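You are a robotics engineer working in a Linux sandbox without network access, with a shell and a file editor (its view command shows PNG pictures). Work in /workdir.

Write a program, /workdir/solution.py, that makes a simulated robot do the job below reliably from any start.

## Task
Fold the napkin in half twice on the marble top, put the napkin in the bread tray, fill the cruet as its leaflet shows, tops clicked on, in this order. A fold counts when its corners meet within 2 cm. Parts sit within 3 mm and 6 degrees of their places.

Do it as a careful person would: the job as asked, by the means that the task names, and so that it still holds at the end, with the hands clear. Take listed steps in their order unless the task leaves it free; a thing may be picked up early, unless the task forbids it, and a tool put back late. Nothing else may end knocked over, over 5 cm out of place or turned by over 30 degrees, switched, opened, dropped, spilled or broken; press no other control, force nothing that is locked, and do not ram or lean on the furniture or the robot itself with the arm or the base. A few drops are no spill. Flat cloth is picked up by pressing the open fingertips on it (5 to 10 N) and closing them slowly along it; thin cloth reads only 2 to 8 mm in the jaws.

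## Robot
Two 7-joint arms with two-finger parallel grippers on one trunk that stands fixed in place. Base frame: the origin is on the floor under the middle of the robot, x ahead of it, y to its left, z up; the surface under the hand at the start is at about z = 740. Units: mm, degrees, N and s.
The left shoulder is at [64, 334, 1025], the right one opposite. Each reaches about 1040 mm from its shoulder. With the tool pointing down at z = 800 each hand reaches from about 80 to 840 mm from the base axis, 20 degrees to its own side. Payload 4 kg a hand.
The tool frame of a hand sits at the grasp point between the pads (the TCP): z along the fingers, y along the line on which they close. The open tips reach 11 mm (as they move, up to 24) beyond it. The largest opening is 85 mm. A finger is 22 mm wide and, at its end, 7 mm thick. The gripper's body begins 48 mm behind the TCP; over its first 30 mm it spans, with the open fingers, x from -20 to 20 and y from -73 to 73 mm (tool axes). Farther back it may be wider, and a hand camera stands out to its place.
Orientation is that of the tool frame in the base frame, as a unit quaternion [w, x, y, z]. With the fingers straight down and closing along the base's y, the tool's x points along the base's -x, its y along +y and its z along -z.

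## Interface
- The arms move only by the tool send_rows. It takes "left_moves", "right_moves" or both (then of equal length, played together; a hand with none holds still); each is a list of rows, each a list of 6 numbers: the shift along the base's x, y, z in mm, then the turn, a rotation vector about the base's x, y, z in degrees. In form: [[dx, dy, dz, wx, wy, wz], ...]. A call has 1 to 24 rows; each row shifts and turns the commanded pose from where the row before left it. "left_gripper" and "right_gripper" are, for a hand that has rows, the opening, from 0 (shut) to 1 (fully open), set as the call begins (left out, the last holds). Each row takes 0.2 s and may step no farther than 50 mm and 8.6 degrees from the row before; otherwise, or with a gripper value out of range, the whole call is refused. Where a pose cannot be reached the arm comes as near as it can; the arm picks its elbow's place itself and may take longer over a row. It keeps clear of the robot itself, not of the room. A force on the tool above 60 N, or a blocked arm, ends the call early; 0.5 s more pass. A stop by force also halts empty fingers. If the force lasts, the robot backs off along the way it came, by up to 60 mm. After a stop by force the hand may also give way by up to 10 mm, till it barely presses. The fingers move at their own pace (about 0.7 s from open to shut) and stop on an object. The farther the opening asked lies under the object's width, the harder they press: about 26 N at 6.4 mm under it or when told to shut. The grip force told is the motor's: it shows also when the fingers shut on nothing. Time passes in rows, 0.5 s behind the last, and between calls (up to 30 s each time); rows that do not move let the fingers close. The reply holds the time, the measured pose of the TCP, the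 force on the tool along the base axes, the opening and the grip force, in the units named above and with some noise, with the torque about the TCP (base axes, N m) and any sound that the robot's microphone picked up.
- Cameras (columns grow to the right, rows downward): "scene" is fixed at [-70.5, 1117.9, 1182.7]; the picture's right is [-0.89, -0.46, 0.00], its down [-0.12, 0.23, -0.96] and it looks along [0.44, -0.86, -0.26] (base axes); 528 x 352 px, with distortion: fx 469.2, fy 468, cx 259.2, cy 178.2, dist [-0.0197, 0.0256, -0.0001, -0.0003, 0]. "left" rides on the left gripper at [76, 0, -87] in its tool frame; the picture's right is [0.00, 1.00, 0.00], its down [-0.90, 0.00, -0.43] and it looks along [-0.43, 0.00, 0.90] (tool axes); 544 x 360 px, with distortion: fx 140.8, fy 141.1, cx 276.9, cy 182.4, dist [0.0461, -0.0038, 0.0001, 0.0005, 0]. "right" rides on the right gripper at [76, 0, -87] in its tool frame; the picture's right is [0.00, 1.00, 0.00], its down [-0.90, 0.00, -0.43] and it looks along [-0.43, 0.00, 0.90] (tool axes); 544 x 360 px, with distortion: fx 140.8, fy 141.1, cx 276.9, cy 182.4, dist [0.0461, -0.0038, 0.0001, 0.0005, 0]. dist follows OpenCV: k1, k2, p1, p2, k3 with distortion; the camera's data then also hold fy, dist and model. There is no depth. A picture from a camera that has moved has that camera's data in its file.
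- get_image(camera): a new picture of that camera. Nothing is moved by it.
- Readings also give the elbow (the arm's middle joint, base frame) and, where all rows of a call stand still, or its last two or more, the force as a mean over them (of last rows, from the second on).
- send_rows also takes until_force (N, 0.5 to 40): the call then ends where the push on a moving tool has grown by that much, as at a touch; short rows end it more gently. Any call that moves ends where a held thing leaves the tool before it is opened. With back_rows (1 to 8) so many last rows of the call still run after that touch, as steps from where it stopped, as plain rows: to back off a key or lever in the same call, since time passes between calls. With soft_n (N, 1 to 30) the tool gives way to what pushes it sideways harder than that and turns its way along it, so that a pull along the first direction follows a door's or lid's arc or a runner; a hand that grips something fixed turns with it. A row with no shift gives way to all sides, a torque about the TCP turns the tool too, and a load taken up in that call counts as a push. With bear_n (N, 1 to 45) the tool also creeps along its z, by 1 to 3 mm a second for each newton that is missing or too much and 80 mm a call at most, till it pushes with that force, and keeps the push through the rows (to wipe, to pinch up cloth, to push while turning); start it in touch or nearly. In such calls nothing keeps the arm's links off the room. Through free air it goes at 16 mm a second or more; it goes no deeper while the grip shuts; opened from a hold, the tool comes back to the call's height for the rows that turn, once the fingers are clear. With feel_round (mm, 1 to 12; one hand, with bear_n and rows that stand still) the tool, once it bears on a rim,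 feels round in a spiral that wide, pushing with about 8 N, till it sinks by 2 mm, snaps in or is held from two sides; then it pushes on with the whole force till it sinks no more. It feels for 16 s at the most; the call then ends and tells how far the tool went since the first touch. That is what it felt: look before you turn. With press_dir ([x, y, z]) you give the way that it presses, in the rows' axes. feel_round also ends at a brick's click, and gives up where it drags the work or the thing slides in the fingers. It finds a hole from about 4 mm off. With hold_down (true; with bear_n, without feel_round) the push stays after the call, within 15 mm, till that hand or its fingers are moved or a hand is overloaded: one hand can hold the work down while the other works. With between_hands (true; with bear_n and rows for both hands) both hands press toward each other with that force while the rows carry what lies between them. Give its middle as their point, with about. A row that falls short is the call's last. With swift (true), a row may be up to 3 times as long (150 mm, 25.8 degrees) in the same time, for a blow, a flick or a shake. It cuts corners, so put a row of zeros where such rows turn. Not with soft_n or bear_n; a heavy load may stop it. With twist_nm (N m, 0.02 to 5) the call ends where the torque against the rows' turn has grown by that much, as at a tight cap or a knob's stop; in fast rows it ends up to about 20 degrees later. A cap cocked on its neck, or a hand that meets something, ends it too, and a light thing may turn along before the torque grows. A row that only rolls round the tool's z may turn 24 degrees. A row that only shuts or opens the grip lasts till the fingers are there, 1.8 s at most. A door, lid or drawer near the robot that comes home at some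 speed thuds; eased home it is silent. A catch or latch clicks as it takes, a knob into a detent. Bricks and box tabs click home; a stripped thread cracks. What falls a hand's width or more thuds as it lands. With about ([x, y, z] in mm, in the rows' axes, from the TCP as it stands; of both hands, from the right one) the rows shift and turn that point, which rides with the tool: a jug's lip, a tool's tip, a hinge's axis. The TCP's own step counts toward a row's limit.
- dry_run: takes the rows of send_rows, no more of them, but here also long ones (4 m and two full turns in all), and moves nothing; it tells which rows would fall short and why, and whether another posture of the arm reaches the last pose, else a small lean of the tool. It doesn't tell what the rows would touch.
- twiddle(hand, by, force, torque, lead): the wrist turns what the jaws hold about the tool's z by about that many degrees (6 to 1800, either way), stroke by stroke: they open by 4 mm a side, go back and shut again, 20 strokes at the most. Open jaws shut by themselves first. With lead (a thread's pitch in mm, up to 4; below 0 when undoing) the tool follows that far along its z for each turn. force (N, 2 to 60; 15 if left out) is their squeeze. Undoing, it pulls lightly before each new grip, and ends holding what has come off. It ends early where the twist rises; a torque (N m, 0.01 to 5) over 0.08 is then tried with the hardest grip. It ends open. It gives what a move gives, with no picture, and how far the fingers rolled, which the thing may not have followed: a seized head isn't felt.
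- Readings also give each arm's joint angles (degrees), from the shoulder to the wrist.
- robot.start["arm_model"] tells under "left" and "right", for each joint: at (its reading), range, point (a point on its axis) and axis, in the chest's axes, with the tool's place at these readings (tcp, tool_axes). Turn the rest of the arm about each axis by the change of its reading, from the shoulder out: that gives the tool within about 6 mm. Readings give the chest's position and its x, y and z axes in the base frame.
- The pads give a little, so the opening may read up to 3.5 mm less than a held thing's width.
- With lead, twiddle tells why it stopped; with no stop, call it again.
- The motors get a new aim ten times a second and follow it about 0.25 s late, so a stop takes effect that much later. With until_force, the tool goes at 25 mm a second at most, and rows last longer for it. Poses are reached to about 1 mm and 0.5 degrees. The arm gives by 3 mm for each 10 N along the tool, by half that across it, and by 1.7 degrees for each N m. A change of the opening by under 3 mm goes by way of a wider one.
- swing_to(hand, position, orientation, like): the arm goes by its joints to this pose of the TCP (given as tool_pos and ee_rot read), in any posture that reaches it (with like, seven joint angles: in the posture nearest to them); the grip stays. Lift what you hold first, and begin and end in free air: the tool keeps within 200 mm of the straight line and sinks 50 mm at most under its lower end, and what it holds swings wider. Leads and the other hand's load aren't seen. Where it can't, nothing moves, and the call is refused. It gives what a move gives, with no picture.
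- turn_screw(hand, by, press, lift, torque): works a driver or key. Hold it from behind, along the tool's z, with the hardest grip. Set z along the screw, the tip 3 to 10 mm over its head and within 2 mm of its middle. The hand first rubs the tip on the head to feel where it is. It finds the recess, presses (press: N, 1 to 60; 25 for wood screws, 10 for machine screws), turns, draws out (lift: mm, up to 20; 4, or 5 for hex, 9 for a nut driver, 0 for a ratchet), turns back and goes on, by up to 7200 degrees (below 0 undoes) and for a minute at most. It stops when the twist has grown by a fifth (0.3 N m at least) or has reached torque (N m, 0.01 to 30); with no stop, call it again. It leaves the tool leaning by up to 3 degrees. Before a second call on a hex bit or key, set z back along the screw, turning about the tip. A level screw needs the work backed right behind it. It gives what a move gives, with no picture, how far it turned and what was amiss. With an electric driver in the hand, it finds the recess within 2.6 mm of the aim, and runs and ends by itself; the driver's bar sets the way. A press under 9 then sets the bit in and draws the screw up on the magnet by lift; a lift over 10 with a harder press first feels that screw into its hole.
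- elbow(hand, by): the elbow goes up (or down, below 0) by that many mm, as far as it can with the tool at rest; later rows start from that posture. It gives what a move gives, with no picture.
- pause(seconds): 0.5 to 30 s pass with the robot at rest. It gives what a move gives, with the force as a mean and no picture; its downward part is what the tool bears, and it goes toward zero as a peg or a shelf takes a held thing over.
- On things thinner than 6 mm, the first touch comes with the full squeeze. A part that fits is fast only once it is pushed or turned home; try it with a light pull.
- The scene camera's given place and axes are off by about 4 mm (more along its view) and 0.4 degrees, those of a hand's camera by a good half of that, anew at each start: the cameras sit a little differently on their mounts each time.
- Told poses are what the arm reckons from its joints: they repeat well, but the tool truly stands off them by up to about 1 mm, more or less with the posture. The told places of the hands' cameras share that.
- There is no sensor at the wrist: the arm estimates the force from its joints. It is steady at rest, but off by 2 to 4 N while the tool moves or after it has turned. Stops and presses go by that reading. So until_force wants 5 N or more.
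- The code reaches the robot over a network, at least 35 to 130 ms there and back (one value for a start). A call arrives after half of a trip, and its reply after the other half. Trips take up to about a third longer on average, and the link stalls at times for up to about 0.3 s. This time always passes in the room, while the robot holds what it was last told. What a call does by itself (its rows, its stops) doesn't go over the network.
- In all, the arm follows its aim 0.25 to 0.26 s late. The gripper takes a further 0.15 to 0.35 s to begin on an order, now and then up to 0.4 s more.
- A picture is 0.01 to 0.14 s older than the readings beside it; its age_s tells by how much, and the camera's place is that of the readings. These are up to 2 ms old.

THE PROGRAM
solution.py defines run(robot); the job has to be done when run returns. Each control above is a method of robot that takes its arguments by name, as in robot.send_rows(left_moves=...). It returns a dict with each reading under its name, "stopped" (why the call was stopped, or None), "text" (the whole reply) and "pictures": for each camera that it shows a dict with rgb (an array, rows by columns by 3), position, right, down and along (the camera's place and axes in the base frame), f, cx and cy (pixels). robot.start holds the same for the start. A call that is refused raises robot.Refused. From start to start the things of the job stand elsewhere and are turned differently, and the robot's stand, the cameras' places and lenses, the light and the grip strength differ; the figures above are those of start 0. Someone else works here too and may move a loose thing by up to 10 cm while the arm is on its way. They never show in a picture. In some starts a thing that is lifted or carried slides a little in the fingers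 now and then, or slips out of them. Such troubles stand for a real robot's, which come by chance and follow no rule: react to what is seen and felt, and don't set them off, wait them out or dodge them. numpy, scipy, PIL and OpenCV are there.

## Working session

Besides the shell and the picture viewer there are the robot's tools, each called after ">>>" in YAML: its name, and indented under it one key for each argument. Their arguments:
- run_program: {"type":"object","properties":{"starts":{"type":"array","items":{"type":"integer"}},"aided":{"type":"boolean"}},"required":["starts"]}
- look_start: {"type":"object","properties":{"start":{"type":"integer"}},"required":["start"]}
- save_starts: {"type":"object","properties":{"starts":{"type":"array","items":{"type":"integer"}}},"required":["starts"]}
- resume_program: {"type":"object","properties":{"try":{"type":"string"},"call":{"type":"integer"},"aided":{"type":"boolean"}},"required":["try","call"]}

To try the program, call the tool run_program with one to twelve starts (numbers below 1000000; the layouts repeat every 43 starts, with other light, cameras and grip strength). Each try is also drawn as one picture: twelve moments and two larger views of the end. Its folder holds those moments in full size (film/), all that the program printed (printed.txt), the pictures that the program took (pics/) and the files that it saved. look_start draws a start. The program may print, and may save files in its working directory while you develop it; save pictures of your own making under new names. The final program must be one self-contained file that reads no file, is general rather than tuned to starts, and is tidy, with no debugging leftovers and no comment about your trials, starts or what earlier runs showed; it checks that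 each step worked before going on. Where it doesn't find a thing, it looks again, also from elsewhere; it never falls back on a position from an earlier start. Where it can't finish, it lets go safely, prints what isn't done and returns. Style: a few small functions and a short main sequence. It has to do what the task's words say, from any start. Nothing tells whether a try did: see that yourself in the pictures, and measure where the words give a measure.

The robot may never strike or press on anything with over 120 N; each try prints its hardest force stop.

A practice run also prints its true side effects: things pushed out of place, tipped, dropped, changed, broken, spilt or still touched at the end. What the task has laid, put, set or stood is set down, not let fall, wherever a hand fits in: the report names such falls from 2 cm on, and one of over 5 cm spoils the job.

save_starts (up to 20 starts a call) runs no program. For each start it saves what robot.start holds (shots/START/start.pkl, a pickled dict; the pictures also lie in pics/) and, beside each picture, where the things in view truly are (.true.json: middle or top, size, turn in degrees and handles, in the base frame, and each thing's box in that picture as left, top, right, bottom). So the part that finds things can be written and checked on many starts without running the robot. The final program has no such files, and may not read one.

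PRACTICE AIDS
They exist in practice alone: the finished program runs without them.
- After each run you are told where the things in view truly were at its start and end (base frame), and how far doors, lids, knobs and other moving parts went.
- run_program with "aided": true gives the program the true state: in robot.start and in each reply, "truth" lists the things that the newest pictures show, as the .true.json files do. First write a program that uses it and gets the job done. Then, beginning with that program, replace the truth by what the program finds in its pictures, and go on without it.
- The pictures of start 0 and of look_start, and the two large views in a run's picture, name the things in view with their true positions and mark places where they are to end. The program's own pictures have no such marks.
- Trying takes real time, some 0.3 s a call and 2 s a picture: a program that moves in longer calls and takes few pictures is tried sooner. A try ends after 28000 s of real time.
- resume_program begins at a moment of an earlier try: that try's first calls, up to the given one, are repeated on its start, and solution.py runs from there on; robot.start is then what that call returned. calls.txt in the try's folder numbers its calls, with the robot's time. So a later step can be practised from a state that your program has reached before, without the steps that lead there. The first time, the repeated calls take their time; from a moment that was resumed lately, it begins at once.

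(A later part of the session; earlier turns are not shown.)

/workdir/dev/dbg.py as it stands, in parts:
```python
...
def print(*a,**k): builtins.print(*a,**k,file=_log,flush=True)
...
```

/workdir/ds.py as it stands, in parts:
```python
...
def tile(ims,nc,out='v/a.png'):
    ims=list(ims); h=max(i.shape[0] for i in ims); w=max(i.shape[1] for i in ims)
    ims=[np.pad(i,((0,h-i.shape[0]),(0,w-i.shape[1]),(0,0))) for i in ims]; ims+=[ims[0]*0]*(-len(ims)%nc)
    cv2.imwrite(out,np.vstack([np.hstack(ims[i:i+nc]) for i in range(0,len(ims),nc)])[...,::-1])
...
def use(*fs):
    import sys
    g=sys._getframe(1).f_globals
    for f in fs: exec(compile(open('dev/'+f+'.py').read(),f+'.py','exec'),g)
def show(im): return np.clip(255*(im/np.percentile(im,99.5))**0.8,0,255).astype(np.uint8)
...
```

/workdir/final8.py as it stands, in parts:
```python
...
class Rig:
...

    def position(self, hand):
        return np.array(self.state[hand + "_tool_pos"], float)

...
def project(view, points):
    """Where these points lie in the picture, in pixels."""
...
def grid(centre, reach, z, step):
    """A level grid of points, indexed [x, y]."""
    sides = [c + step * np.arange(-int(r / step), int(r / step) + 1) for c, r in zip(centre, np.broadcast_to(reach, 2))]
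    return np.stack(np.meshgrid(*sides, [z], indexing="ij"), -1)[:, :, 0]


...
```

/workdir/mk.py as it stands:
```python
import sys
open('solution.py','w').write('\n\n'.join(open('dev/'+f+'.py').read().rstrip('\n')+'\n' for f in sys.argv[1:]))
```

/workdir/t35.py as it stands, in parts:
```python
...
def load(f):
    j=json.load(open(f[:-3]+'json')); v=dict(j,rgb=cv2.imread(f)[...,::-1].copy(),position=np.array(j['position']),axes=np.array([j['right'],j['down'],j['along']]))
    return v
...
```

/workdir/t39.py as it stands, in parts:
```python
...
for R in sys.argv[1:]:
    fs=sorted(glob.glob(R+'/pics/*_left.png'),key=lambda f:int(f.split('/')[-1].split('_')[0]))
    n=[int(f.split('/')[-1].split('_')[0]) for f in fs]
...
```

```bash
cd /workdir; python3 mk.py core see job; cp solution.py /workdir/final8.py; grep -c "dev hooks" solution.py; cat > t41.py <<'E'
import sys,json
from ds import *
use('core','see','job')
ims=[]
for R in sys.argv[1:]:
    f=sorted(glob.glob(R+'/pics/*_left.png'),key=lambda f:int(f.split('/')[-1].split('_')[0]))[-1]
    j=json.load(open(f[:-3]+'json')); v=dict(j,rgb=cv2.imread(f)[...,::-1].copy(),position=np.array(j['position']),axes=np.array([j['right'],j['down'],j['along']]))
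    c=v['position']+v['axes'][2]*40; P=grid((c[0]-50,c[1]+25),(140,140),748,0.9)
    im=np.ascontiguousarray(show(cv2.remap(v['rgb'],project(v,P).astype('f4'),None,cv2.INTER_CUBIC)[::-1,::-1])); cv2.putText(im,R.split('start')[-1],(5,15),0,.5,(255,0,0),1); ims.append(im)
tile(ims,4 if len(ims)!=10 else 5)
E
python3 t41.py runs/067*
```

```text
0
```

View /workdir/v/a.png

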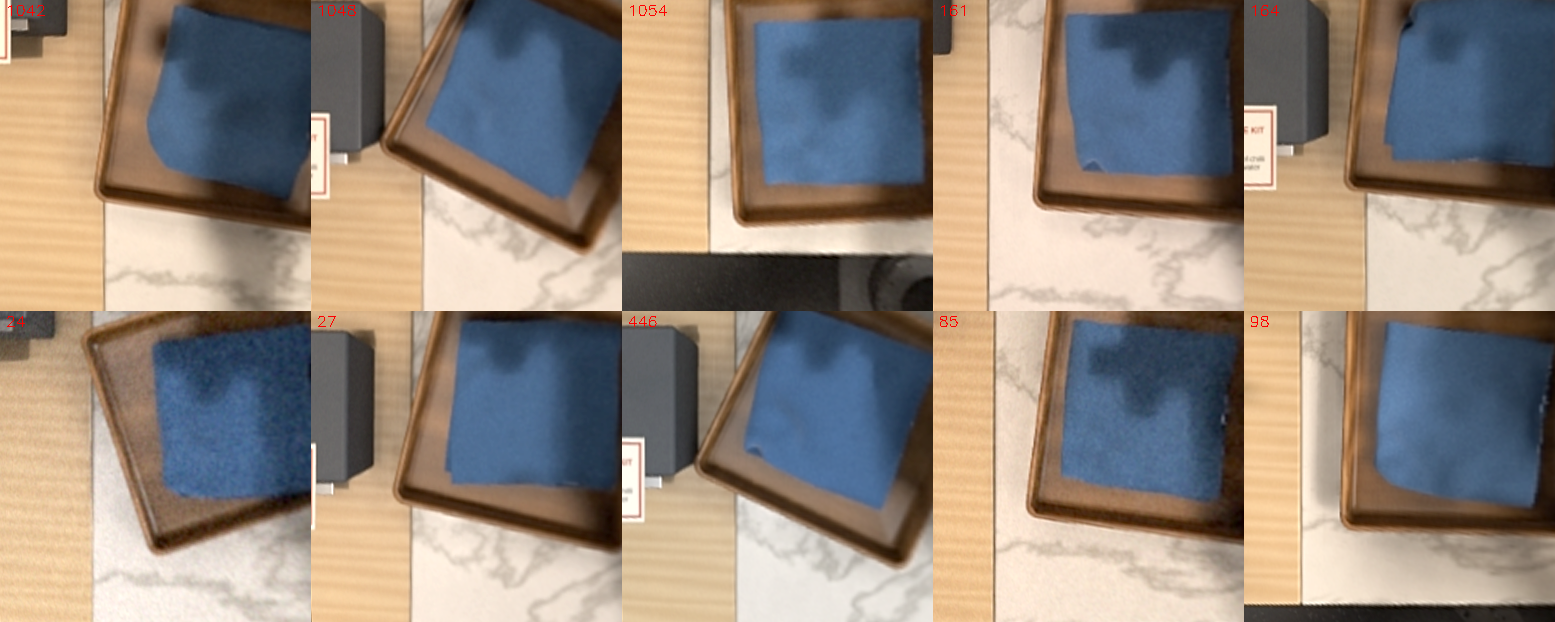

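>>> run_program:
  starts: [1056,1057,1058,1059,1060,1061,1062,1063,1064,1065,1066,1067]

```text
start 1056: the program ran to its end; ended at 578 s after 384 calls; force stops 0; side effects: none; picture: runs/068_start1056/film.png
truly, at the start (base frame, mm): napkin middle [542.0, 45.0, 741.0], its own corners [[382.0, 175.0, 741.0], [405.0, -107.0, 741.0], [702.0, -91.0, 741.0], [678.0, 205.0, 741.0]], 100% lying open; marble top top [593.0, -15.0, 740.0], turned -90.0 degrees; tray top [487.0, 304.0, 745.0], turned -71.0 degrees; cruet stand middle [636.0, -335.0, 751.0], turned -177.0 degrees; oil bottle middle [521.0, -234.0, 791.0], turned -78.0 degrees; salt shaker middle [454.0, -376.0, 775.0], turned -96.0 degrees; chilli pot middle [318.0, -382.0, 767.0], turned -8.0 degrees; cheese pot middle [347.0, -138.0, 767.0], turned -99.0 degrees; bottle cap middle [449.0, -240.0, 748.0], turned 160.0 degrees; shaker top middle [572.0, -165.0, 749.0], turned 17.0 degrees; chilli pot lid middle [472.0, -300.0, 747.0], turned 0.0 degrees; cheese pot lid middle [336.0, -227.0, 747.0], turned 25.0 degrees; bread tray middle [487.0, 304.0, 757.0], turned -71.0 degrees
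truly, at the end (base frame, mm): napkin middle [473.0, 337.0, 748.0], its own corners [[557.0, 282.0, 752.0], [554.0, 281.0, 747.0], [552.0, 282.0, 746.0], [559.0, 287.0, 755.0]], 26% lying open; marble top top [593.0, -15.0, 740.0], turned -90.0 degrees; tray top [475.0, 339.0, 745.0], turned -72.0 degrees; cruet stand middle [636.0, -335.0, 751.0], turned -177.0 degrees; oil bottle middle [672.0, -367.0, 797.0], turned -67.0 degrees; salt shaker middle [604.0, -369.0, 781.0], turned -54.0 degrees; chilli pot middle [667.0, -300.0, 773.0], turned -3.0 degrees; cheese pot middle [602.0, -303.0, 773.0], turned -99.0 degrees; bottle cap middle [672.0, -367.0, 845.0], turned 160.0 degrees; shaker top middle [604.0, -369.0, 817.0], turned 36.0 degrees; chilli pot lid middle [667.0, -300.0, 799.0], turned -16.0 degrees; cheese pot lid middle [602.0, -303.0, 799.0], turned 37.0 degrees; bread tray middle [475.0, 339.0, 757.0], turned -72.0 degrees; label middle [538.0, 548.0, 816.0], turned -90.0 degrees; label feeder middle [591.0, 548.0, 777.0], turned -90.0 degrees; mailer right inner wall middle [405.0, 624.0, 741.0], turned to 0.0 degrees (shut 90.0, open 0.0)
truly, parts that move: mailer right inner wall turns from 90 (shut) to 0 (open) degrees: 0 at the start, 0 to 0 on the way, 0 at the end

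start 1057: the program ran to its end; ended at 1464 s after 1287 calls; force stops 0; side effects: none; picture: runs/068_start1057/film.png
truly, at the start (base frame, mm): napkin middle [526.0, 33.0, 741.0], its own corners [[363.0, 159.0, 741.0], [393.0, -123.0, 741.0], [690.0, -99.0, 741.0], [657.0, 197.0, 741.0]], 100% lying open; marble top top [593.0, -15.0, 740.0], turned -90.0 degrees; tray top [432.0, 290.0, 745.0], turned -95.0 degrees; cruet stand middle [563.0, -304.0, 751.0], turned -172.0 degrees; oil bottle middle [312.0, -350.0, 791.0], turned 135.0 degrees; salt shaker middle [441.0, -273.0, 775.0], turned 31.0 degrees; chilli pot middle [447.0, -193.0, 767.0], turned 170.0 degrees; cheese pot middle [437.0, -390.0, 767.0], turned -135.0 degrees; bottle cap middle [288.0, -443.0, 748.0], turned -141.0 degrees; shaker top middle [566.0, -185.0, 749.0], turned 160.0 degrees; chilli pot lid middle [313.0, -104.0, 747.0], turned 7.0 degrees; cheese pot lid middle [361.0, -428.0, 747.0], turned 77.0 degrees; bread tray middle [432.0, 290.0, 757.0], turned -95.0 degrees; cruet leaflet middle [826.0, -167.0, 873.0], turned -89.0 degrees
truly, at the end (base frame, mm): 
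truly, parts that move: mailer right inner wall turns from 90 (shut) to 0 (open) degrees: 0 at the start, 0 to 0 on the way, 0 at the end
Not done: filling the cruet (the cheese pot lid is not in its place)

start 1058: the program ran to its end; ended at 599 s after 434 calls; force stops 0; side effects: none; picture: runs/068_start1058/film.png
truly, at the start (base frame, mm): napkin middle [446.0, -33.0, 741.0], its own corners [[290.0, 101.0, 741.0], [305.0, -181.0, 741.0], [602.0, -174.0, 741.0], [586.0, 123.0, 741.0]], 100% lying open; marble top top [542.0, -65.0, 740.0], turned -90.0 degrees; tray top [404.0, 278.0, 745.0], turned -98.0 degrees; cruet stand middle [530.0, -350.0, 751.0], turned -90.0 degrees; oil bottle middle [567.0, -207.0, 791.0], turned -88.0 degrees; salt shaker middle [321.0, -391.0, 775.0], turned 171.0 degrees; chilli pot middle [237.0, -435.0, 767.0], turned 101.0 degrees; cheese pot middle [440.0, -465.0, 767.0], turned -99.0 degrees; bottle cap middle [237.0, -336.0, 748.0], turned -44.0 degrees; shaker top middle [409.0, -305.0, 749.0], turned -111.0 degrees; chilli pot lid middle [264.0, -160.0, 747.0], turned 4.0 degrees; cheese pot lid middle [345.0, -487.0, 747.0], turned 122.0 degrees; bread tray middle [404.0, 278.0, 757.0], turned -98.0 degrees
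truly, at the end (base frame, mm): napkin middle [402.0, 281.0, 748.0], its own corners [[456.0, 196.0, 752.0], [451.0, 197.0, 747.0], [452.0, 198.0, 746.0], [459.0, 201.0, 756.0]], 25% lying open; marble top top [542.0, -65.0, 740.0], turned -90.0 degrees; tray top [404.0, 278.0, 745.0], turned -98.0 degrees; cruet stand middle [530.0, -350.0, 751.0], turned -90.0 degrees; oil bottle middle [564.0, -318.0, 797.0], turned -76.0 degrees; salt shaker middle [565.0, -382.0, 781.0], turned 150.0 degrees; chilli pot middle [497.0, -319.0, 773.0], turned 147.0 degrees; cheese pot middle [499.0, -383.0, 773.0], turned -105.0 degrees; bottle cap middle [564.0, -318.0, 845.0], turned -13.0 degrees; shaker top middle [565.0, -382.0, 817.0], turned 175.0 degrees; chilli pot lid middle [497.0, -319.0, 799.0], turned 20.0 degrees; cheese pot lid middle [499.0, -383.0, 799.0], turned 165.0 degrees; bread tray middle [404.0, 278.0, 757.0], turned -98.0 degrees; label middle [488.0, 498.0, 816.0], turned -90.0 degrees; label feeder middle [541.0, 498.0, 777.0], turned -90.0 degrees; cruet leaflet middle [747.0, -252.0, 873.0], turned -88.0 degrees
truly, parts that move: mailer right inner wall turns from 90 (shut) to 0 (open) degrees: 0 at the start, 0 to 0 on the way, 0 at the end

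start 1059: the program ran to its end; ended at 498 s after 324 calls; force stops 0; side effects: none; picture: runs/068_start1059/film.png
truly, at the start (base frame, mm): napkin middle [565.0, 10.0, 741.0], its own corners [[406.0, 140.0, 741.0], [427.0, -141.0, 741.0], [725.0, -127.0, 741.0], [701.0, 170.0, 741.0]], 99% lying open; marble top top [642.0, -15.0, 740.0], turned -90.0 degrees; tray top [642.0, 347.0, 745.0], turned -103.0 degrees; cruet stand middle [631.0, -239.0, 751.0], turned 175.0 degrees; oil bottle middle [365.0, -381.0, 791.0], turned 36.0 degrees; salt shaker middle [459.0, -200.0, 775.0], turned 14.0 degrees; chilli pot middle [478.0, -328.0, 767.0], turned -37.0 degrees; cheese pot middle [374.0, -452.0, 767.0], turned -42.0 degrees; bottle cap middle [382.0, -171.0, 748.0], turned -49.0 degrees; shaker top middle [372.0, -264.0, 749.0], turned 127.0 degrees; chilli pot lid middle [710.0, -360.0, 747.0], turned -180.0 degrees; cheese pot lid middle [615.0, -431.0, 747.0], turned 50.0 degrees; cruet leaflet middle [855.0, -194.0, 873.0], turned -89.0 degrees
truly, at the end (base frame, mm): napkin middle [645.0, 355.0, 748.0], its own corners [[561.0, 300.0, 749.0], [561.0, 299.0, 746.0], [562.0, 298.0, 746.0], [567.0, 301.0, 752.0]], 26% lying open; marble top top [642.0, -15.0, 740.0], turned -90.0 degrees; tray top [642.0, 347.0, 745.0], turned -103.0 degrees; cruet stand middle [631.0, -239.0, 751.0], turned 175.0 degrees; oil bottle middle [661.0, -275.0, 797.0], turned 59.0 degrees; salt shaker middle [595.0, -269.0, 781.0], turned 47.0 degrees; chilli pot middle [668.0, -209.0, 773.0], turned -21.0 degrees; cheese pot middle [599.0, -204.0, 773.0], turned -90.0 degrees; bottle cap middle [661.0, -275.0, 845.0], turned -48.0 degrees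; shaker top middle [595.0, -269.0, 817.0], turned 45.0 degrees; chilli pot lid middle [668.0, -209.0, 799.0], turned -118.0 degrees; cheese pot lid middle [599.0, -204.0, 799.0], turned 51.0 degrees; bread tray middle [642.0, 347.0, 757.0], turned -103.0 degrees; label middle [588.0, 548.0, 816.0], turned -90.0 degrees; label feeder middle [641.0, 548.0, 777.0], turned -90.0 degrees; mailer right inner wall middle [456.0, 624.0, 741.0], turned to 0.0 degrees (shut 90.0, open 0.0)
truly, parts that move: mailer right inner wall turns from 90 (shut) to 0 (open) degrees: 0 at the start, 0 to 0 on the way, 0 at the end; mailer right wall top turns from 90 (shut) to 0 (open) degrees: 0 at the start, 0 to 0 on the way, 0 at the end; mailer right lid wing turns from 90 (shut) to 0 (open) degrees: 0 at the start, 0 to 0 on the way, 0 at the end

start 1060: the program ran to its end; ended at 473 s after 297 calls; force stops 0; side effects: none; picture: runs/068_start1060/film.png
truly, at the start (base frame, mm): napkin middle [589.0, -24.0, 741.0], its own corners [[426.0, 102.0, 741.0], [456.0, -180.0, 741.0], [753.0, -156.0, 741.0], [721.0, 140.0, 741.0]], 100% lying open; marble top top [643.0, -65.0, 740.0], turned -90.0 degrees; tray top [462.0, 255.0, 745.0], turned -81.0 degrees; cruet stand middle [679.0, -398.0, 751.0], turned 1.0 degrees; oil bottle middle [540.0, -244.0, 791.0], turned 91.0 degrees; salt shaker middle [484.0, -444.0, 775.0], turned 156.0 degrees; chilli pot middle [364.0, -474.0, 767.0], turned 27.0 degrees; cheese pot middle [488.0, -365.0, 767.0], turned 6.0 degrees; bottle cap middle [569.0, -333.0, 748.0], turned 37.0 degrees; shaker top middle [412.0, -218.0, 749.0], turned -95.0 degrees; chilli pot lid middle [689.0, -284.0, 747.0],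 turned -52.0 degrees; cheese pot lid middle [382.0, -389.0, 747.0], turned 179.0 degrees; bread tray middle [462.0, 255.0, 757.0], turned -81.0 degrees
truly, at the end (base frame, mm): napkin middle [457.0, 255.0, 748.0], its own corners [[530.0, 190.0, 751.0], [534.0, 192.0, 746.0], [536.0, 193.0, 746.0], [530.0, 193.0, 752.0]], 26% lying open; marble top top [643.0, -65.0, 740.0], turned -90.0 degrees; tray top [462.0, 255.0, 745.0], turned -81.0 degrees; cruet stand middle [679.0, -398.0, 751.0], turned 1.0 degrees; oil bottle middle [645.0, -367.0, 797.0], turned 103.0 degrees; salt shaker middle [711.0, -364.0, 781.0], turned -168.0 degrees; chilli pot middle [646.0, -431.0, 773.0], turned -34.0 degrees; cheese pot middle [712.0, -431.0, 773.0], turned -4.0 degrees; bottle cap middle [645.0, -367.0, 845.0], turned 40.0 degrees; shaker top middle [711.0, -364.0, 817.0], turned -75.0 degrees; chilli pot lid middle [646.0, -431.0, 799.0], turned -110.0 degrees; cheese pot lid middle [712.0, -431.0, 799.0], turned -166.0 degrees; bread tray middle [462.0, 255.0, 757.0], turned -81.0 degrees; label middle [588.0, 498.0, 816.0], turned -90.0 degrees; label feeder middle [641.0, 498.0, 777.0], turned -90.0 degrees; mailer right inner wall middle [456.0, 574.0, 741.0], turned to 0.0 degrees (shut 90.0, open 0.0)
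truly, parts that move: mailer right inner wall turns from 90 (shut) to 0 (open) degrees: 0 at the start, 0 to 0 on the way, 0 at the end

start 1061: the program ran to its end; ended at 707 s after 477 calls; force stops 0; side effects: none; picture: runs/068_start1061/film.png
truly, at the start (base frame, mm): napkin middle [589.0, 28.0, 741.0], its own corners [[449.0, 180.0, 741.0], [431.0, -103.0, 741.0], [728.0, -130.0, 741.0], [746.0, 167.0, 741.0]], 99% lying open; marble top top [643.0, -15.0, 740.0], turned -90.0 degrees; tray top [617.0, 302.0, 745.0], turned -88.0 degrees; cruet stand middle [630.0, -300.0, 751.0], turned -90.0 degrees; oil bottle middle [374.0, -151.0, 791.0], turned 152.0 degrees; salt shaker middle [369.0, -270.0, 775.0], turned -125.0 degrees; chilli pot middle [509.0, -171.0, 767.0], turned -2.0 degrees; cheese pot middle [499.0, -335.0, 767.0], turned 124.0 degrees; bottle cap middle [409.0, -426.0, 748.0], turned -77.0 degrees; shaker top middle [617.0, -182.0, 749.0], turned 143.0 degrees; chilli pot lid middle [351.0, -349.0, 747.0], turned 91.0 degrees; cheese pot lid middle [553.0, -416.0, 747.0], turned 37.0 degrees; bread tray middle [617.0, 302.0, 757.0], turned -88.0 degrees; cruet leaflet middle [835.0, -126.0, 873.0], turned -92.0 degrees
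truly, at the end (base frame, mm): napkin middle [617.0, 316.0, 748.0], its own corners [[551.0, 240.0, 750.0], [550.0, 246.0, 746.0], [552.0, 245.0, 746.0], [555.0, 236.0, 752.0]], 25% lying open; marble top top [643.0, -15.0, 740.0], turned -90.0 degrees; tray top [617.0, 314.0, 745.0], turned -88.0 degrees; cruet stand middle [631.0, -300.0, 751.0], turned -90.0 degrees; oil bottle middle [664.0, -267.0, 797.0], turned 30.0 degrees; salt shaker middle [665.0, -333.0, 781.0], turned -149.0 degrees; chilli pot middle [599.0, -268.0, 773.0], turned 25.0 degrees; cheese pot middle [599.0, -333.0, 773.0], turned 125.0 degrees; bottle cap middle [664.0, -267.0, 845.0], turned -112.0 degrees; shaker top middle [665.0, -333.0, 817.0], turned 124.0 degrees; chilli pot lid middle [599.0, -268.0, 799.0], turned 16.0 degrees; cheese pot lid middle [599.0, -333.0, 799.0], turned 47.0 degrees; bread tray middle [617.0, 314.0, 757.0], turned -88.0 degrees; label middle [588.0, 548.0, 816.0], turned -90.0 degrees; label feeder middle [641.0, 548.0, 777.0], turned -90.0 degrees; mailer right inner wall middle [456.0, 624.0, 741.0], turned to 0.0 degrees (shut 90.0, open 0.0)
truly, parts that move: mailer right inner wall turns from 90 (shut) to 0 (open) degrees: 0 at the start, 0 to 0 on the way, 0 at the end; mailer right back ear turns from 90 (shut) to 0 (open) degrees: 0 at the start, 0 to 0 on the way, 0 at the end; mailer right lid wing turns from 90 (shut) to 0 (open) degrees: 0 at the start, 0 to 0 on the way, 0 at the end

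start 1062: the program ran to its end; ended at 607 s after 414 calls; force stops 0; side effects: none; picture: runs/068_start1062/film.png
truly, at the start (base frame, mm): napkin middle [585.0, 27.0, 741.0], its own corners [[435.0, 168.0, 741.0], [437.0, -115.0, 741.0], [734.0, -122.0, 741.0], [732.0, 176.0, 741.0]], 100% lying open; marble top top [643.0, -15.0, 740.0], turned -90.0 degrees; tray top [586.0, 351.0, 745.0], turned -97.0 degrees; cruet stand middle [650.0, -370.0, 751.0], turned 3.0 degrees; oil bottle middle [502.0, -174.0, 791.0], turned 78.0 degrees; salt shaker middle [430.0, -393.0, 775.0], turned 175.0 degrees; chilli pot middle [425.0, -213.0, 767.0], turned -158.0 degrees; cheese pot middle [448.0, -325.0, 767.0], turned -53.0 degrees; bottle cap middle [657.0, -202.0, 748.0], turned 60.0 degrees; shaker top middle [365.0, -308.0, 749.0], turned 73.0 degrees; chilli pot lid middle [386.0, -145.0, 747.0], turned -16.0 degrees; cheese pot lid middle [501.0, -402.0, 747.0], turned 133.0 degrees
truly, at the end (base frame, mm): napkin middle [581.0, 357.0, 749.0], its own corners [[630.0, 271.0, 750.0], [631.0, 274.0, 746.0], [632.0, 275.0, 746.0], [632.0, 272.0, 751.0]], 25% lying open; marble top top [643.0, -15.0, 740.0], turned -90.0 degrees; tray top [586.0, 351.0, 745.0], turned -97.0 degrees; cruet stand middle [650.0, -370.0, 751.0], turned 3.0 degrees; oil bottle middle [616.0, -339.0, 797.0], turned 94.0 degrees; salt shaker middle [682.0, -334.0, 781.0], turned -145.0 degrees; chilli pot middle [619.0, -403.0, 773.0], turned -5.0 degrees; cheese pot middle [684.0, -400.0, 773.0], turned -71.0 degrees; bottle cap middle [616.0, -339.0, 845.0], turned 57.0 degrees; shaker top middle [682.0, -334.0, 817.0], turned 94.0 degrees; chilli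 pot lid middle [619.0, -403.0, 799.0], turned -3.0 degrees; cheese pot lid middle [684.0, -400.0, 799.0], turned 150.0 degrees; bread tray middle [586.0, 351.0, 757.0], turned -97.0 degrees; label middle [588.0, 548.0, 816.0], turned -90.0 degrees; label feeder middle [641.0, 548.0, 777.0], turned -90.0 degrees; mailer right inner wall middle [455.0, 624.0, 741.0], turned to 0.0 degrees (shut 90.0, open 0.0)
truly, parts that move: mailer right inner wall turns from 90 (shut) to 0 (open) degrees: 0 at the start, 0 to 0 on the way, 0 at the end

start 1063: the program ran to its end; ended at 827 s after 612 calls; force stops 0; side effects: none; picture: runs/068_start1063/film.png
truly, at the start (base frame, mm): napkin middle [628.0, -1.0, 741.0], its own corners [[467.0, 127.0, 741.0], [492.0, -155.0, 741.0], [789.0, -137.0, 741.0], [763.0, 159.0, 741.0]], 100% lying open; marble top top [693.0, -65.0, 740.0], turned -90.0 degrees; tray top [483.0, 259.0, 745.0], turned -94.0 degrees; cruet stand middle [692.0, -268.0, 751.0], turned -93.0 degrees; oil bottle middle [560.0, -241.0, 791.0], turned -175.0 degrees; salt shaker middle [576.0, -471.0, 775.0], turned 161.0 degrees; chilli pot middle [745.0, -421.0, 767.0], turned 70.0 degrees; cheese pot middle [558.0, -379.0, 767.0], turned -79.0 degrees; bottle cap middle [466.0, -473.0, 748.0], turned 65.0 degrees; shaker top middle [478.0, -257.0, 749.0], turned 119.0 degrees; chilli pot lid middle [430.0, -380.0, 747.0], turned 87.0 degrees; cheese pot lid middle [439.0, -178.0, 747.0], turned 42.0 degrees; bread tray middle [483.0, 259.0, 757.0], turned -94.0 degrees
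truly, at the end (base frame, mm): napkin middle [488.0, 271.0, 748.0], its own corners [[544.0, 190.0, 751.0], [544.0, 188.0, 747.0], [547.0, 189.0, 746.0], [544.0, 194.0, 754.0]], 26% lying open; marble top top [693.0, -65.0, 740.0], turned -90.0 degrees; tray top [485.0, 283.0, 745.0], turned -94.0 degrees; cruet stand middle [692.0, -268.0, 751.0], turned -93.0 degrees; oil bottle middle [727.0, -238.0, 797.0], turned -167.0 degrees; salt shaker middle [722.0, -303.0, 781.0], turned 127.0 degrees; chilli pot middle [661.0, -234.0, 773.0], turned 66.0 degrees; cheese pot middle [657.0, -300.0, 773.0], turned -99.0 degrees; bottle cap middle [727.0, -238.0, 845.0], turned 114.0 degrees; shaker top middle [722.0, -303.0, 817.0], turned 130.0 degrees; chilli pot lid middle [661.0, -234.0, 799.0], turned 91.0 degrees; cheese pot lid middle [657.0, -300.0, 799.0], turned 53.0 degrees; bread tray middle [485.0, 283.0, 757.0], turned -94.0 degrees; label middle [638.0, 498.0, 816.0], turned -90.0 degrees; mailer right inner wall middle [505.0, 574.0, 741.0], turned to 0.0 degrees (shut 90.0, open 0.0); label feeder middle [691.0, 498.0, 777.0], turned -90.0 degrees
truly, parts that move: mailer right inner wall turns from 90 (shut) to 0 (open) degrees: 0 at the start, 0 to 0 on the way, 0 at the end; mailer right wall top turns from 90 (shut) to 0 (open) degrees: 0 at the start, 0 to 0 on the way, 0 at the end

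start 1064: the program ran to its end; ended at 722 s after 487 calls; force stops 0; side effects: none; picture: runs/068_start1064/film.png
truly, at the start (base frame, mm): napkin middle [534.0, 5.0, 741.0], its own corners [[368.0, 126.0, 741.0], [405.0, -155.0, 741.0], [701.0, -124.0, 741.0], [661.0, 171.0, 741.0]], 100% lying open; marble top top [593.0, -15.0, 740.0], turned -90.0 degrees; tray top [499.0, 291.0, 745.0], turned -95.0 degrees; cruet stand middle [574.0, -372.0, 751.0], turned 108.0 degrees; oil bottle middle [302.0, -117.0, 791.0], turned 70.0 degrees; salt shaker middle [386.0, -202.0, 775.0], turned -71.0 degrees; chilli pot middle [350.0, -279.0, 767.0], turned -133.0 degrees; cheese pot middle [457.0, -203.0, 767.0], turned -128.0 degrees; bottle cap middle [592.0, -250.0, 748.0], turned 78.0 degrees; shaker top middle [297.0, -374.0, 749.0], turned 69.0 degrees; chilli pot lid middle [426.0, -329.0, 747.0], turned -27.0 degrees; cheese pot lid middle [452.0, -400.0, 747.0], turned 83.0 degrees; bread tray middle [499.0, 291.0, 757.0], turned -95.0 degrees; cruet leaflet middle [807.0, -126.0, 873.0], turned -91.0 degrees
truly, at the end (base frame, mm): napkin middle [502.0, 301.0, 749.0], its own corners [[559.0, 215.0, 749.0], [566.0, 231.0, 747.0], [568.0, 231.0, 746.0], [559.0, 215.0, 753.0]], 26% lying open; marble top top [593.0, -15.0, 740.0], turned -90.0 degrees; tray top [500.0, 298.0, 745.0], turned -94.0 degrees; cruet stand middle [575.0, -372.0, 751.0], turned 108.0 degrees; oil bottle middle [554.0, -415.0, 797.0], turned 94.0 degrees; salt shaker middle [533.0, -351.0, 781.0], turned -80.0 degrees; chilli pot middle [617.0, -394.0, 773.0], turned -84.0 degrees; cheese pot middle [597.0, -331.0, 773.0], turned 69.0 degrees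; bottle cap middle [554.0, -415.0, 845.0], turned 115.0 degrees; shaker top middle [533.0, -351.0, 817.0], turned 101.0 degrees; chilli pot lid middle [617.0, -394.0, 799.0], turned 8.0 degrees; cheese pot lid middle [597.0, -331.0, 799.0], turned 97.0 degrees; bread tray middle [500.0, 298.0, 757.0], turned -94.0 degrees; label middle [538.0, 548.0, 816.0], turned -90.0 degrees; label feeder middle [591.0, 548.0, 777.0], turned -90.0 degrees; mailer right inner wall middle [405.0, 624.0, 741.0], turned to 0.0 degrees (shut 90.0, open 0.0)
truly, parts that move: mailer right inner wall turns from 90 (shut) to 0 (open) degrees: 0 at the start, 0 to 0 on the way, 0 at the end

start 1065: the program ran to its end; ended at 487 s after 307 calls; force stops 0; side effects: none; picture: runs/068_start1065/film.png
truly, at the start (base frame, mm): napkin middle [542.0, 27.0, 741.0], its own corners [[376.0, 148.0, 741.0], [413.0, -132.0, 741.0], [709.0, -101.0, 741.0], [669.0, 194.0, 741.0]], 100% lying open; marble top top [593.0, -15.0, 740.0], turned -90.0 degrees; tray top [405.0, 330.0, 745.0], turned -80.0 degrees; cruet stand middle [585.0, -297.0, 751.0], turned 39.0 degrees; oil bottle middle [356.0, -345.0, 791.0], turned -79.0 degrees; salt shaker middle [433.0, -351.0, 775.0], turned 23.0 degrees; chilli pot middle [437.0, -184.0, 767.0], turned 83.0 degrees; cheese pot middle [493.0, -447.0, 767.0], turned 2.0 degrees; bottle cap middle [321.0, -215.0, 748.0], turned -152.0 degrees; shaker top middle [413.0, -250.0, 749.0], turned 102.0 degrees; chilli pot lid middle [347.0, -415.0, 747.0], turned 177.0 degrees; cheese pot lid middle [345.0, -277.0, 747.0], turned 17.0 degrees; bread tray middle [405.0, 330.0, 757.0], turned -80.0 degrees
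truly, at the end (base frame, mm): napkin middle [404.0, 332.0, 748.0], its own corners [[484.0, 272.0, 752.0], [478.0, 268.0, 746.0], [479.0, 270.0, 746.0], [485.0, 276.0, 754.0]], 26% lying open; marble top top [593.0, -15.0, 740.0], turned -90.0 degrees; tray top [405.0, 330.0, 745.0], turned -80.0 degrees; cruet stand middle [585.0, -297.0, 751.0], turned 39.0 degrees; oil bottle middle [539.0, -291.0, 797.0], turned -108.0 degrees; salt shaker middle [591.0, -251.0, 781.0], turned 99.0 degrees; chilli pot middle [581.0, -343.0, 773.0], turned 82.0 degrees; cheese pot middle [631.0, -301.0, 773.0], turned -61.0 degrees; bottle cap middle [539.0, -291.0, 845.0], turned -151.0 degrees; shaker top middle [591.0, -251.0, 817.0], turned 160.0 degrees; chilli pot lid middle [581.0, -343.0, 799.0], turned 133.0 degrees; cheese pot lid middle [631.0, -301.0, 799.0], turned -51.0 degrees; bread tray middle [405.0, 330.0, 757.0], turned -80.0 degrees; label middle [538.0, 548.0, 816.0], turned -90.0 degrees; label feeder middle [591.0, 548.0, 777.0], turned -90.0 degrees; cruet leaflet middle [816.0, -225.0, 873.0], turned -91.0 degrees
truly, parts that move: mailer right inner wall turns from 90 (shut) to 0 (open) degrees: 0 at the start, 0 to 0 on the way, 0 at the end

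start 1066: the program ran to its end; ended at 592 s after 413 calls; force stops 0; side effects: none; picture: runs/068_start1066/film.png
truly, at the start (base frame, mm): napkin middle [615.0, -20.0, 741.0], its own corners [[472.0, 128.0, 741.0], [460.0, -155.0, 741.0], [757.0, -176.0, 741.0], [769.0, 121.0, 741.0]], 99% lying open; marble top top [693.0, -65.0, 740.0], turned -90.0 degrees; tray top [528.0, 251.0, 745.0], turned -99.0 degrees; cruet stand middle [686.0, -351.0, 751.0], turned -89.0 degrees; oil bottle middle [572.0, -223.0, 791.0], turned -58.0 degrees; salt shaker middle [390.0, -229.0, 775.0], turned 136.0 degrees; chilli pot middle [553.0, -323.0, 767.0], turned -80.0 degrees; cheese pot middle [517.0, -394.0, 767.0], turned -55.0 degrees; bottle cap middle [493.0, -308.0, 748.0], turned -26.0 degrees; shaker top middle [431.0, -343.0, 749.0], turned -161.0 degrees; chilli pot lid middle [687.0, -226.0, 747.0], turned 161.0 degrees; cheese pot lid middle [692.0, -487.0, 747.0], turned -38.0 degrees; bread tray middle [528.0, 251.0, 757.0], turned -99.0 degrees
truly, at the end (base frame, mm): napkin middle [531.0, 265.0, 748.0], its own corners [[578.0, 182.0, 753.0], [586.0, 177.0, 747.0], [588.0, 176.0, 746.0], [580.0, 189.0, 753.0]], 26% lying open; marble top top [693.0, -65.0, 740.0], turned -90.0 degrees; tray top [532.0, 271.0, 745.0], turned -98.0 degrees; cruet stand middle [687.0, -351.0, 751.0], turned -89.0 degrees; oil bottle middle [720.0, -317.0, 797.0], turned -13.0 degrees; salt shaker middle [722.0, -382.0, 781.0], turned 114.0 degrees; chilli pot middle [653.0, -319.0, 773.0], turned -49.0 degrees; cheese pot middle [654.0, -384.0, 773.0], turned -52.0 degrees; bottle cap middle [720.0, -317.0, 845.0], turned 2.0 degrees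; shaker top middle [722.0, -382.0, 817.0], turned 126.0 degrees; chilli pot lid middle [653.0, -319.0, 799.0], turned 149.0 degrees; cheese pot lid middle [654.0, -384.0, 799.0], turned -83.0 degrees; bread tray middle [532.0, 271.0, 757.0], turned -98.0 degrees; label middle [638.0, 498.0, 816.0], turned -90.0 degrees; mailer right inner wall middle [505.0, 574.0, 741.0], turned to 0.0 degrees (shut 90.0, open 0.0); label feeder middle [691.0, 498.0, 777.0], turned -90.0 degrees
truly, parts that move: mailer right inner wall turns from 90 (shut) to 0 (open) degrees: 0 at the start, 0 to 0 on the way, 0 at the end

start 1067: the program ran to its end; ended at 586 s after 378 calls; force stops 0; side effects: none; picture: runs/068_start1067/film.png
truly, at the start (base frame, mm): napkin middle [623.0, 32.0, 741.0], its own corners [[458.0, 154.0, 741.0], [493.0, -127.0, 741.0], [789.0, -98.0, 741.0], [752.0, 197.0, 741.0]], 100% lying open; marble top top [743.0, -15.0, 740.0], turned -90.0 degrees; tray top [737.0, 362.0, 745.0], turned -95.0 degrees; cruet stand middle [780.0, -278.0, 751.0], turned -24.0 degrees; oil bottle middle [634.0, -231.0, 791.0], turned -42.0 degrees; salt shaker middle [463.0, -404.0, 775.0], turned -148.0 degrees; chilli pot middle [580.0, -349.0, 767.0], turned -130.0 degrees; cheese pot middle [439.0, -238.0, 767.0], turned 6.0 degrees; bottle cap middle [564.0, -159.0, 748.0], turned -172.0 degrees; shaker top middle [556.0, -435.0, 749.0], turned 87.0 degrees; chilli pot lid middle [557.0, -270.0, 747.0], turned -40.0 degrees; cheese pot lid middle [679.0, -407.0, 747.0], turned -165.0 degrees
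truly, at the end (base frame, mm): napkin middle [726.0, 367.0, 748.0], its own corners [[641.0, 312.0, 750.0], [639.0, 318.0, 747.0], [639.0, 317.0, 746.0], [649.0, 309.0, 754.0]], 26% lying open; marble top top [743.0, -15.0, 740.0], turned -90.0 degrees; tray top [737.0, 362.0, 745.0], turned -95.0 degrees; cruet stand middle [780.0, -278.0, 751.0], turned -24.0 degrees; oil bottle middle [763.0, -234.0, 797.0], turned 167.0 degrees; salt shaker middle [824.0, -262.0, 781.0], turned 37.0 degrees; chilli pot middle [737.0, -294.0, 773.0], turned -150.0 degrees; cheese pot middle [798.0, -322.0, 773.0], turned -13.0 degrees; bottle cap middle [763.0, -234.0, 845.0], turned 39.0 degrees; shaker top middle [824.0, -262.0, 817.0], turned 133.0 degrees; chilli pot lid middle [737.0, -294.0, 799.0], turned -33.0 degrees; cheese pot lid middle [798.0, -322.0, 799.0], turned -149.0 degrees; bread tray middle [737.0, 362.0, 757.0], turned -95.0 degrees; label middle [688.0, 548.0, 816.0], turned -90.0 degrees; mailer right inner wall middle [555.0, 624.0, 741.0], turned to 0.0 degrees (shut 90.0, open 0.0); label feeder middle [741.0, 548.0, 777.0], turned -90.0 degrees
truly, parts that move: mailer right inner wall turns from 90 (shut) to 0 (open) degrees: 0 at the start, 0 to 0 on the way, 0 at the end; mailer right lid wing turns from 90 (shut) to 0 (open) degrees: 0 at the start, 0 to 0 on the way, 0 at the end
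```

```bash
cd /workdir; cmp solution.py final8.py && cmp solution.py runs/068_start1057/solution.py && echo same; python3 - <<'E'
import numpy as np
C={1056:[[557,282,752],[554,281,747],[552,282,746],[559,287,755]],1058:[[456,196,752],[451,197,747],[452,198,746],[459,201,756]],1059:[[561,300,749],[561,299,746],[562,298,746],[567,301,752]],1060:[[530,190,751],[534,192,746],[536,193,746],[530,193,752]],1061:[[551,240,750],[550,246,746],[552,245,746],[555,236,752]],1062:[[630,271,750],[631,274,746],[632,275,746],[632,272,751]],1063:[[544,190,751],[544,188,747],[547,189,746],[544,194,754]],1064:[[559,215,749],[566,231,747],[568,231,746],[559,215,753]],1065:[[484,272,752],[478,268,746],[479,270,746],[485,276,754]],1066:[[578,182,753],[586,177,747],[588,176,746],[580,189,753]],1067:[[641,312,750],[639,318,747],[639,317,746],[649,309,754]]}
for k,c in C.items():
    c=np.array(c); print(k,'%.1f'%np.linalg.norm(c[:,None]-c,axis=-1).max())
E
for s in 1056 1057 1058 1061 1062 1063 1064 1066 1067; do echo == $s; ls runs/068_start$s/pics | grep png | sed 's/_right.png/r/;s/_left.png/l/' | tr '\n' ' '; echo; done
```

```text
same
1056 12.4
1058 12.7
1059 8.7
1060 8.5
1061 12.7
1062 6.0
1063 9.9
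1064 19.6
1065 13.3
1066 16.8
1067 15.2
== 1056
000l 000r 000_scene.png 005l 006r 008r 012r 014r 017r 021r 025r 028r 031r 033r 035r 041r 046l 048l 051l 053l 055l 064l 067l 069l 072r 075r 097r 100r 104r 106r 109r 111r 116r 120l 121r 134l 135r 145l 147l 160l 170l 172l 174l 177l 197l 201r 203r 205r 207r 209r 211r 216r 219r 227r 238r 242r 249r 252r 255r 257r 260r 262r 265r 268r 276r 285r 289r 296r 306r 309r 316r 326r 329r 337r 360r 363r 370r 384r 387r 395r 407r 410r 418r 
== 1057
000l 000r 000_scene.png 004l 005r 008r 012r 014r 017r 021r 025r 028r 032r 034r 036r 042r 047l 049l 052l 054l 056l 058l 067l 070l 072l 076l 077r 090l 091r 102l 105l 1124r 1126r 1128r 1130r 1132r 1134r 1138r 1141r 1151r 117l 128l 130l 132l 1336r 1338r 1340r 1342r 1344r 1346r 134l 156l 159r 162r 164r 166r 168r 170r 174r 177r 185r 195r 198r 205r 215r 219r 226r 236r 239r 247r 256r 260r 273r 275r 277r 279r 281r 283r 286r 290r 297r 488r 490r 492r 494r 496r 498r 501r 504r 513r 701r 703r 705r 707r 709r 711r 715r 718r 727r 914r 916r 918r 920r 922r 924r 928r 931r 938r 
== 1058
000l 000r 000_scene.png 005l 006r 008r 012r 014r 017r 021r 024r 026r 028r 031r 033r 039r 041r 043r 047r 067r 070r 074r 076r 078r 081r 086r 091l 093l 096l 098l 100l 102l 106l 107r 120l 121r 132l 134l 146l 157l 159l 161l 163l 165l 186l 191r 194r 196r 199r 201r 203r 206r 209r 217r 228r 231r 240r 250r 253r 260r 270r 273r 281r 290r 294r 301r 315r 318r 326r 427r 430r 437r 450r 453r 460r 
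== 1061
000l 000r 000_scene.png 004l 005r 008r 012r 014r 017r 021r 025r 027r 029r 032r 034r 042r 044r 050l 052l 055l 057l 059l 061l 070l 073l 075l 079l 080r 093l 094r 105l 108l 120l 131l 133l 135l 137l 139l 162l 167r 170r 173r 176r 178r 180r 183r 187r 194r 204r 208r 215r 225r 228r 236r 246r 249r 258r 260r 262r 264r 266r 268r 295r 316r 319r 327r 336r 339r 347r 357r 361r 369r 381r 384r 391r 454r 457r 472r 474r 477r 479r 481r 483r 486r 489r 496r 506r 509r 516r 
== 1062
000l 000r 000_scene.png 005l 006r 008r 012r 014r 017r 021r 025r 027r 029r 031r 034r 040r 042r 047l 049l 052l 054l 056l 058l 062l 063r 077l 078r 089l 092l 104l 115l 117l 119l 121l 124l 146l 150r 154r 157r 159r 161r 163r 167r 170r 178r 188r 191r 201r 203r 205r 207r 209r 212r 241r 266r 269r 277r 286r 289r 299r 302r 305r 307r 309r 311r 315r 318r 325r 335r 338r 345r 355r 358r 365r 379r 382r 390r 403r 406r 414r 426r 429r 437r 
== 1063
000l 000r 000_scene.png 004l 005r 008r 012r 014r 017r 020r 023r 025r 027r 029r 032r 038r 043l 045l 048l 050l 052l 055l 064l 067l 069l 073l 074r 088l 089r 100l 102l 105l 117l 128l 130l 132l 134l 156l 161r 164r 166r 168r 170r 172r 178r 181r 189r 199r 202r 214r 218r 221r 223r 225r 227r 232r 235r 237r 239r 241r 243r 270r 295r 298r 305r 315r 318r 326r 335r 338r 346r 355r 358r 366r 383r 386r 393r 582r 584r 586r 589r 591r 593r 596r 599r 606r 616r 620r 627r 643r 646r 655r 
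== 1064
000l 000r 000_scene.png 005l 006r 008r 012r 014r 017r 021r 025r 028r 030r 033r 036r 044r 046r 051l 053l 056l 058l 060l 070l 072l 076l 077r 091l 092r 103l 106l 118l 129l 131l 133l 135l 157l 162r 165r 168r 170r 172r 174r 178r 181r 192r 194r 196r 198r 200r 203r 219r 221r 223r 225r 227r 229r 257r 279r 282r 289r 299r 302r 309r 319r 322r 331r 340r 343r 351r 360r 364r 371r 475r 478r 485r 496r 499r 506r 515r 519r 526r 
== 1066
000l 000r 000_scene.png 005l 006r 008r 012r 014r 017r 020r 022r 025r 027r 029r 031r 037r 039r 041r 045r 052r 055r 059r 061r 064r 066r 071r 074r 077r 099r 102r 105r 107r 110r 112r 117r 122l 124l 126l 128l 131l 133l 141l 144l 146l 149l 150r 164l 165r 175l 177l 179l 191l 201l 203l 206l 208l 229l 232r 234r 236r 239r 241r 243r 246r 249r 257r 267r 270r 276r 279r 282r 284r 286r 289r 292r 295r 302r 312r 315r 323r 332r 336r 343r 353r 356r 363r 374r 377r 384r 407r 410r 418r 430r 434r 441r 
== 1067
000l 000r 000_scene.png 005l 006r 008r 012r 014r 017r 020r 022r 025r 027r 029r 031r 038r 040r 045l 047l 050l 052l 054l 057l 061l 062r 077l 078r 089l 091l 093l 106l 117l 119l 121l 123l 147l 150r 152r 154r 157r 159r 161r 164r 168r 175r 186r 189r 196r 207r 210r 223r 235r 238r 246r 256r 259r 267r 278r 282r 292r 294r 296r 299r 301r 303r 306r 309r 317r 334r 337r 344r 354r 357r 364r 
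```

View /workdir/runs/068_start1057/film.png

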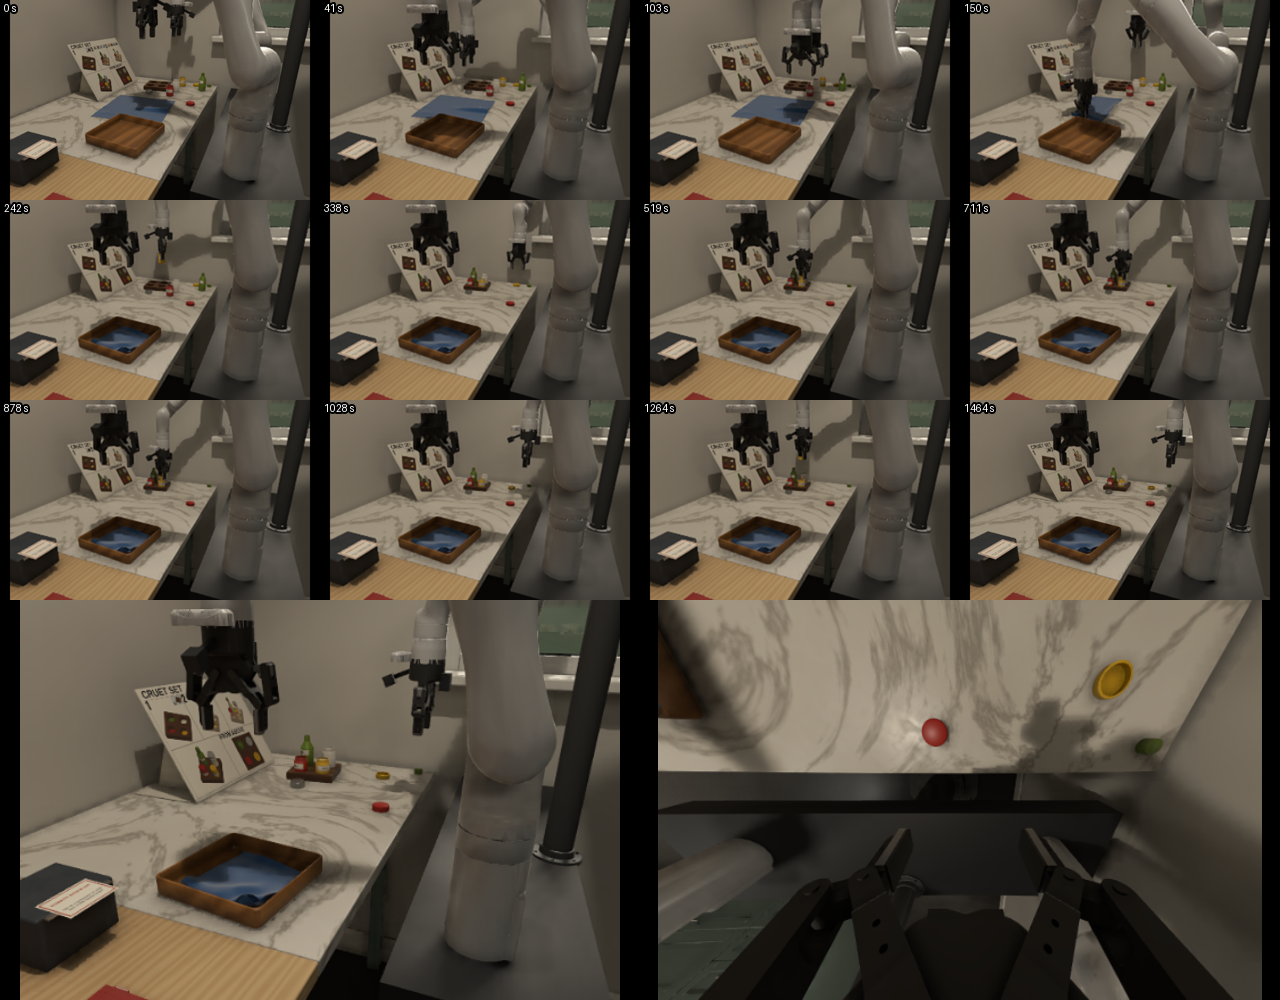

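```bash
cd /workdir && cat > t42.py <<'E'
import sys,json
from ds import *
ims=[]
for a in sys.argv[1:]:
    s,ks=a.split(':')
    for k in ks.split(','):
        f=glob.glob('runs/068_start%s/pics/%03d_*.png'%(s,int(k)))[0]
        im=cv2.resize(show(cv2.imread(f)[...,::-1].copy()),None,fx=.75,fy=.75,interpolation=cv2.INTER_AREA); cv2.putText(im,s+' '+k,(5,15),0,.5,(255,0,0),2); ims.append(im)
tile(ims,4)
E
python3 t42.py 1057:260,273,275,290 1056:242,249,265,268 1061:249,260,266,457 1062:191,207,289,311 1063:202,225,243,586 1064:181,194,229,257; cp v/a.png v/b.png; python3 t42.py 1066:270,276,292,295 1067:282,294,306,309 1061:391,474,479,486 1063:386,393,589,596
```

```text
(no output)
```

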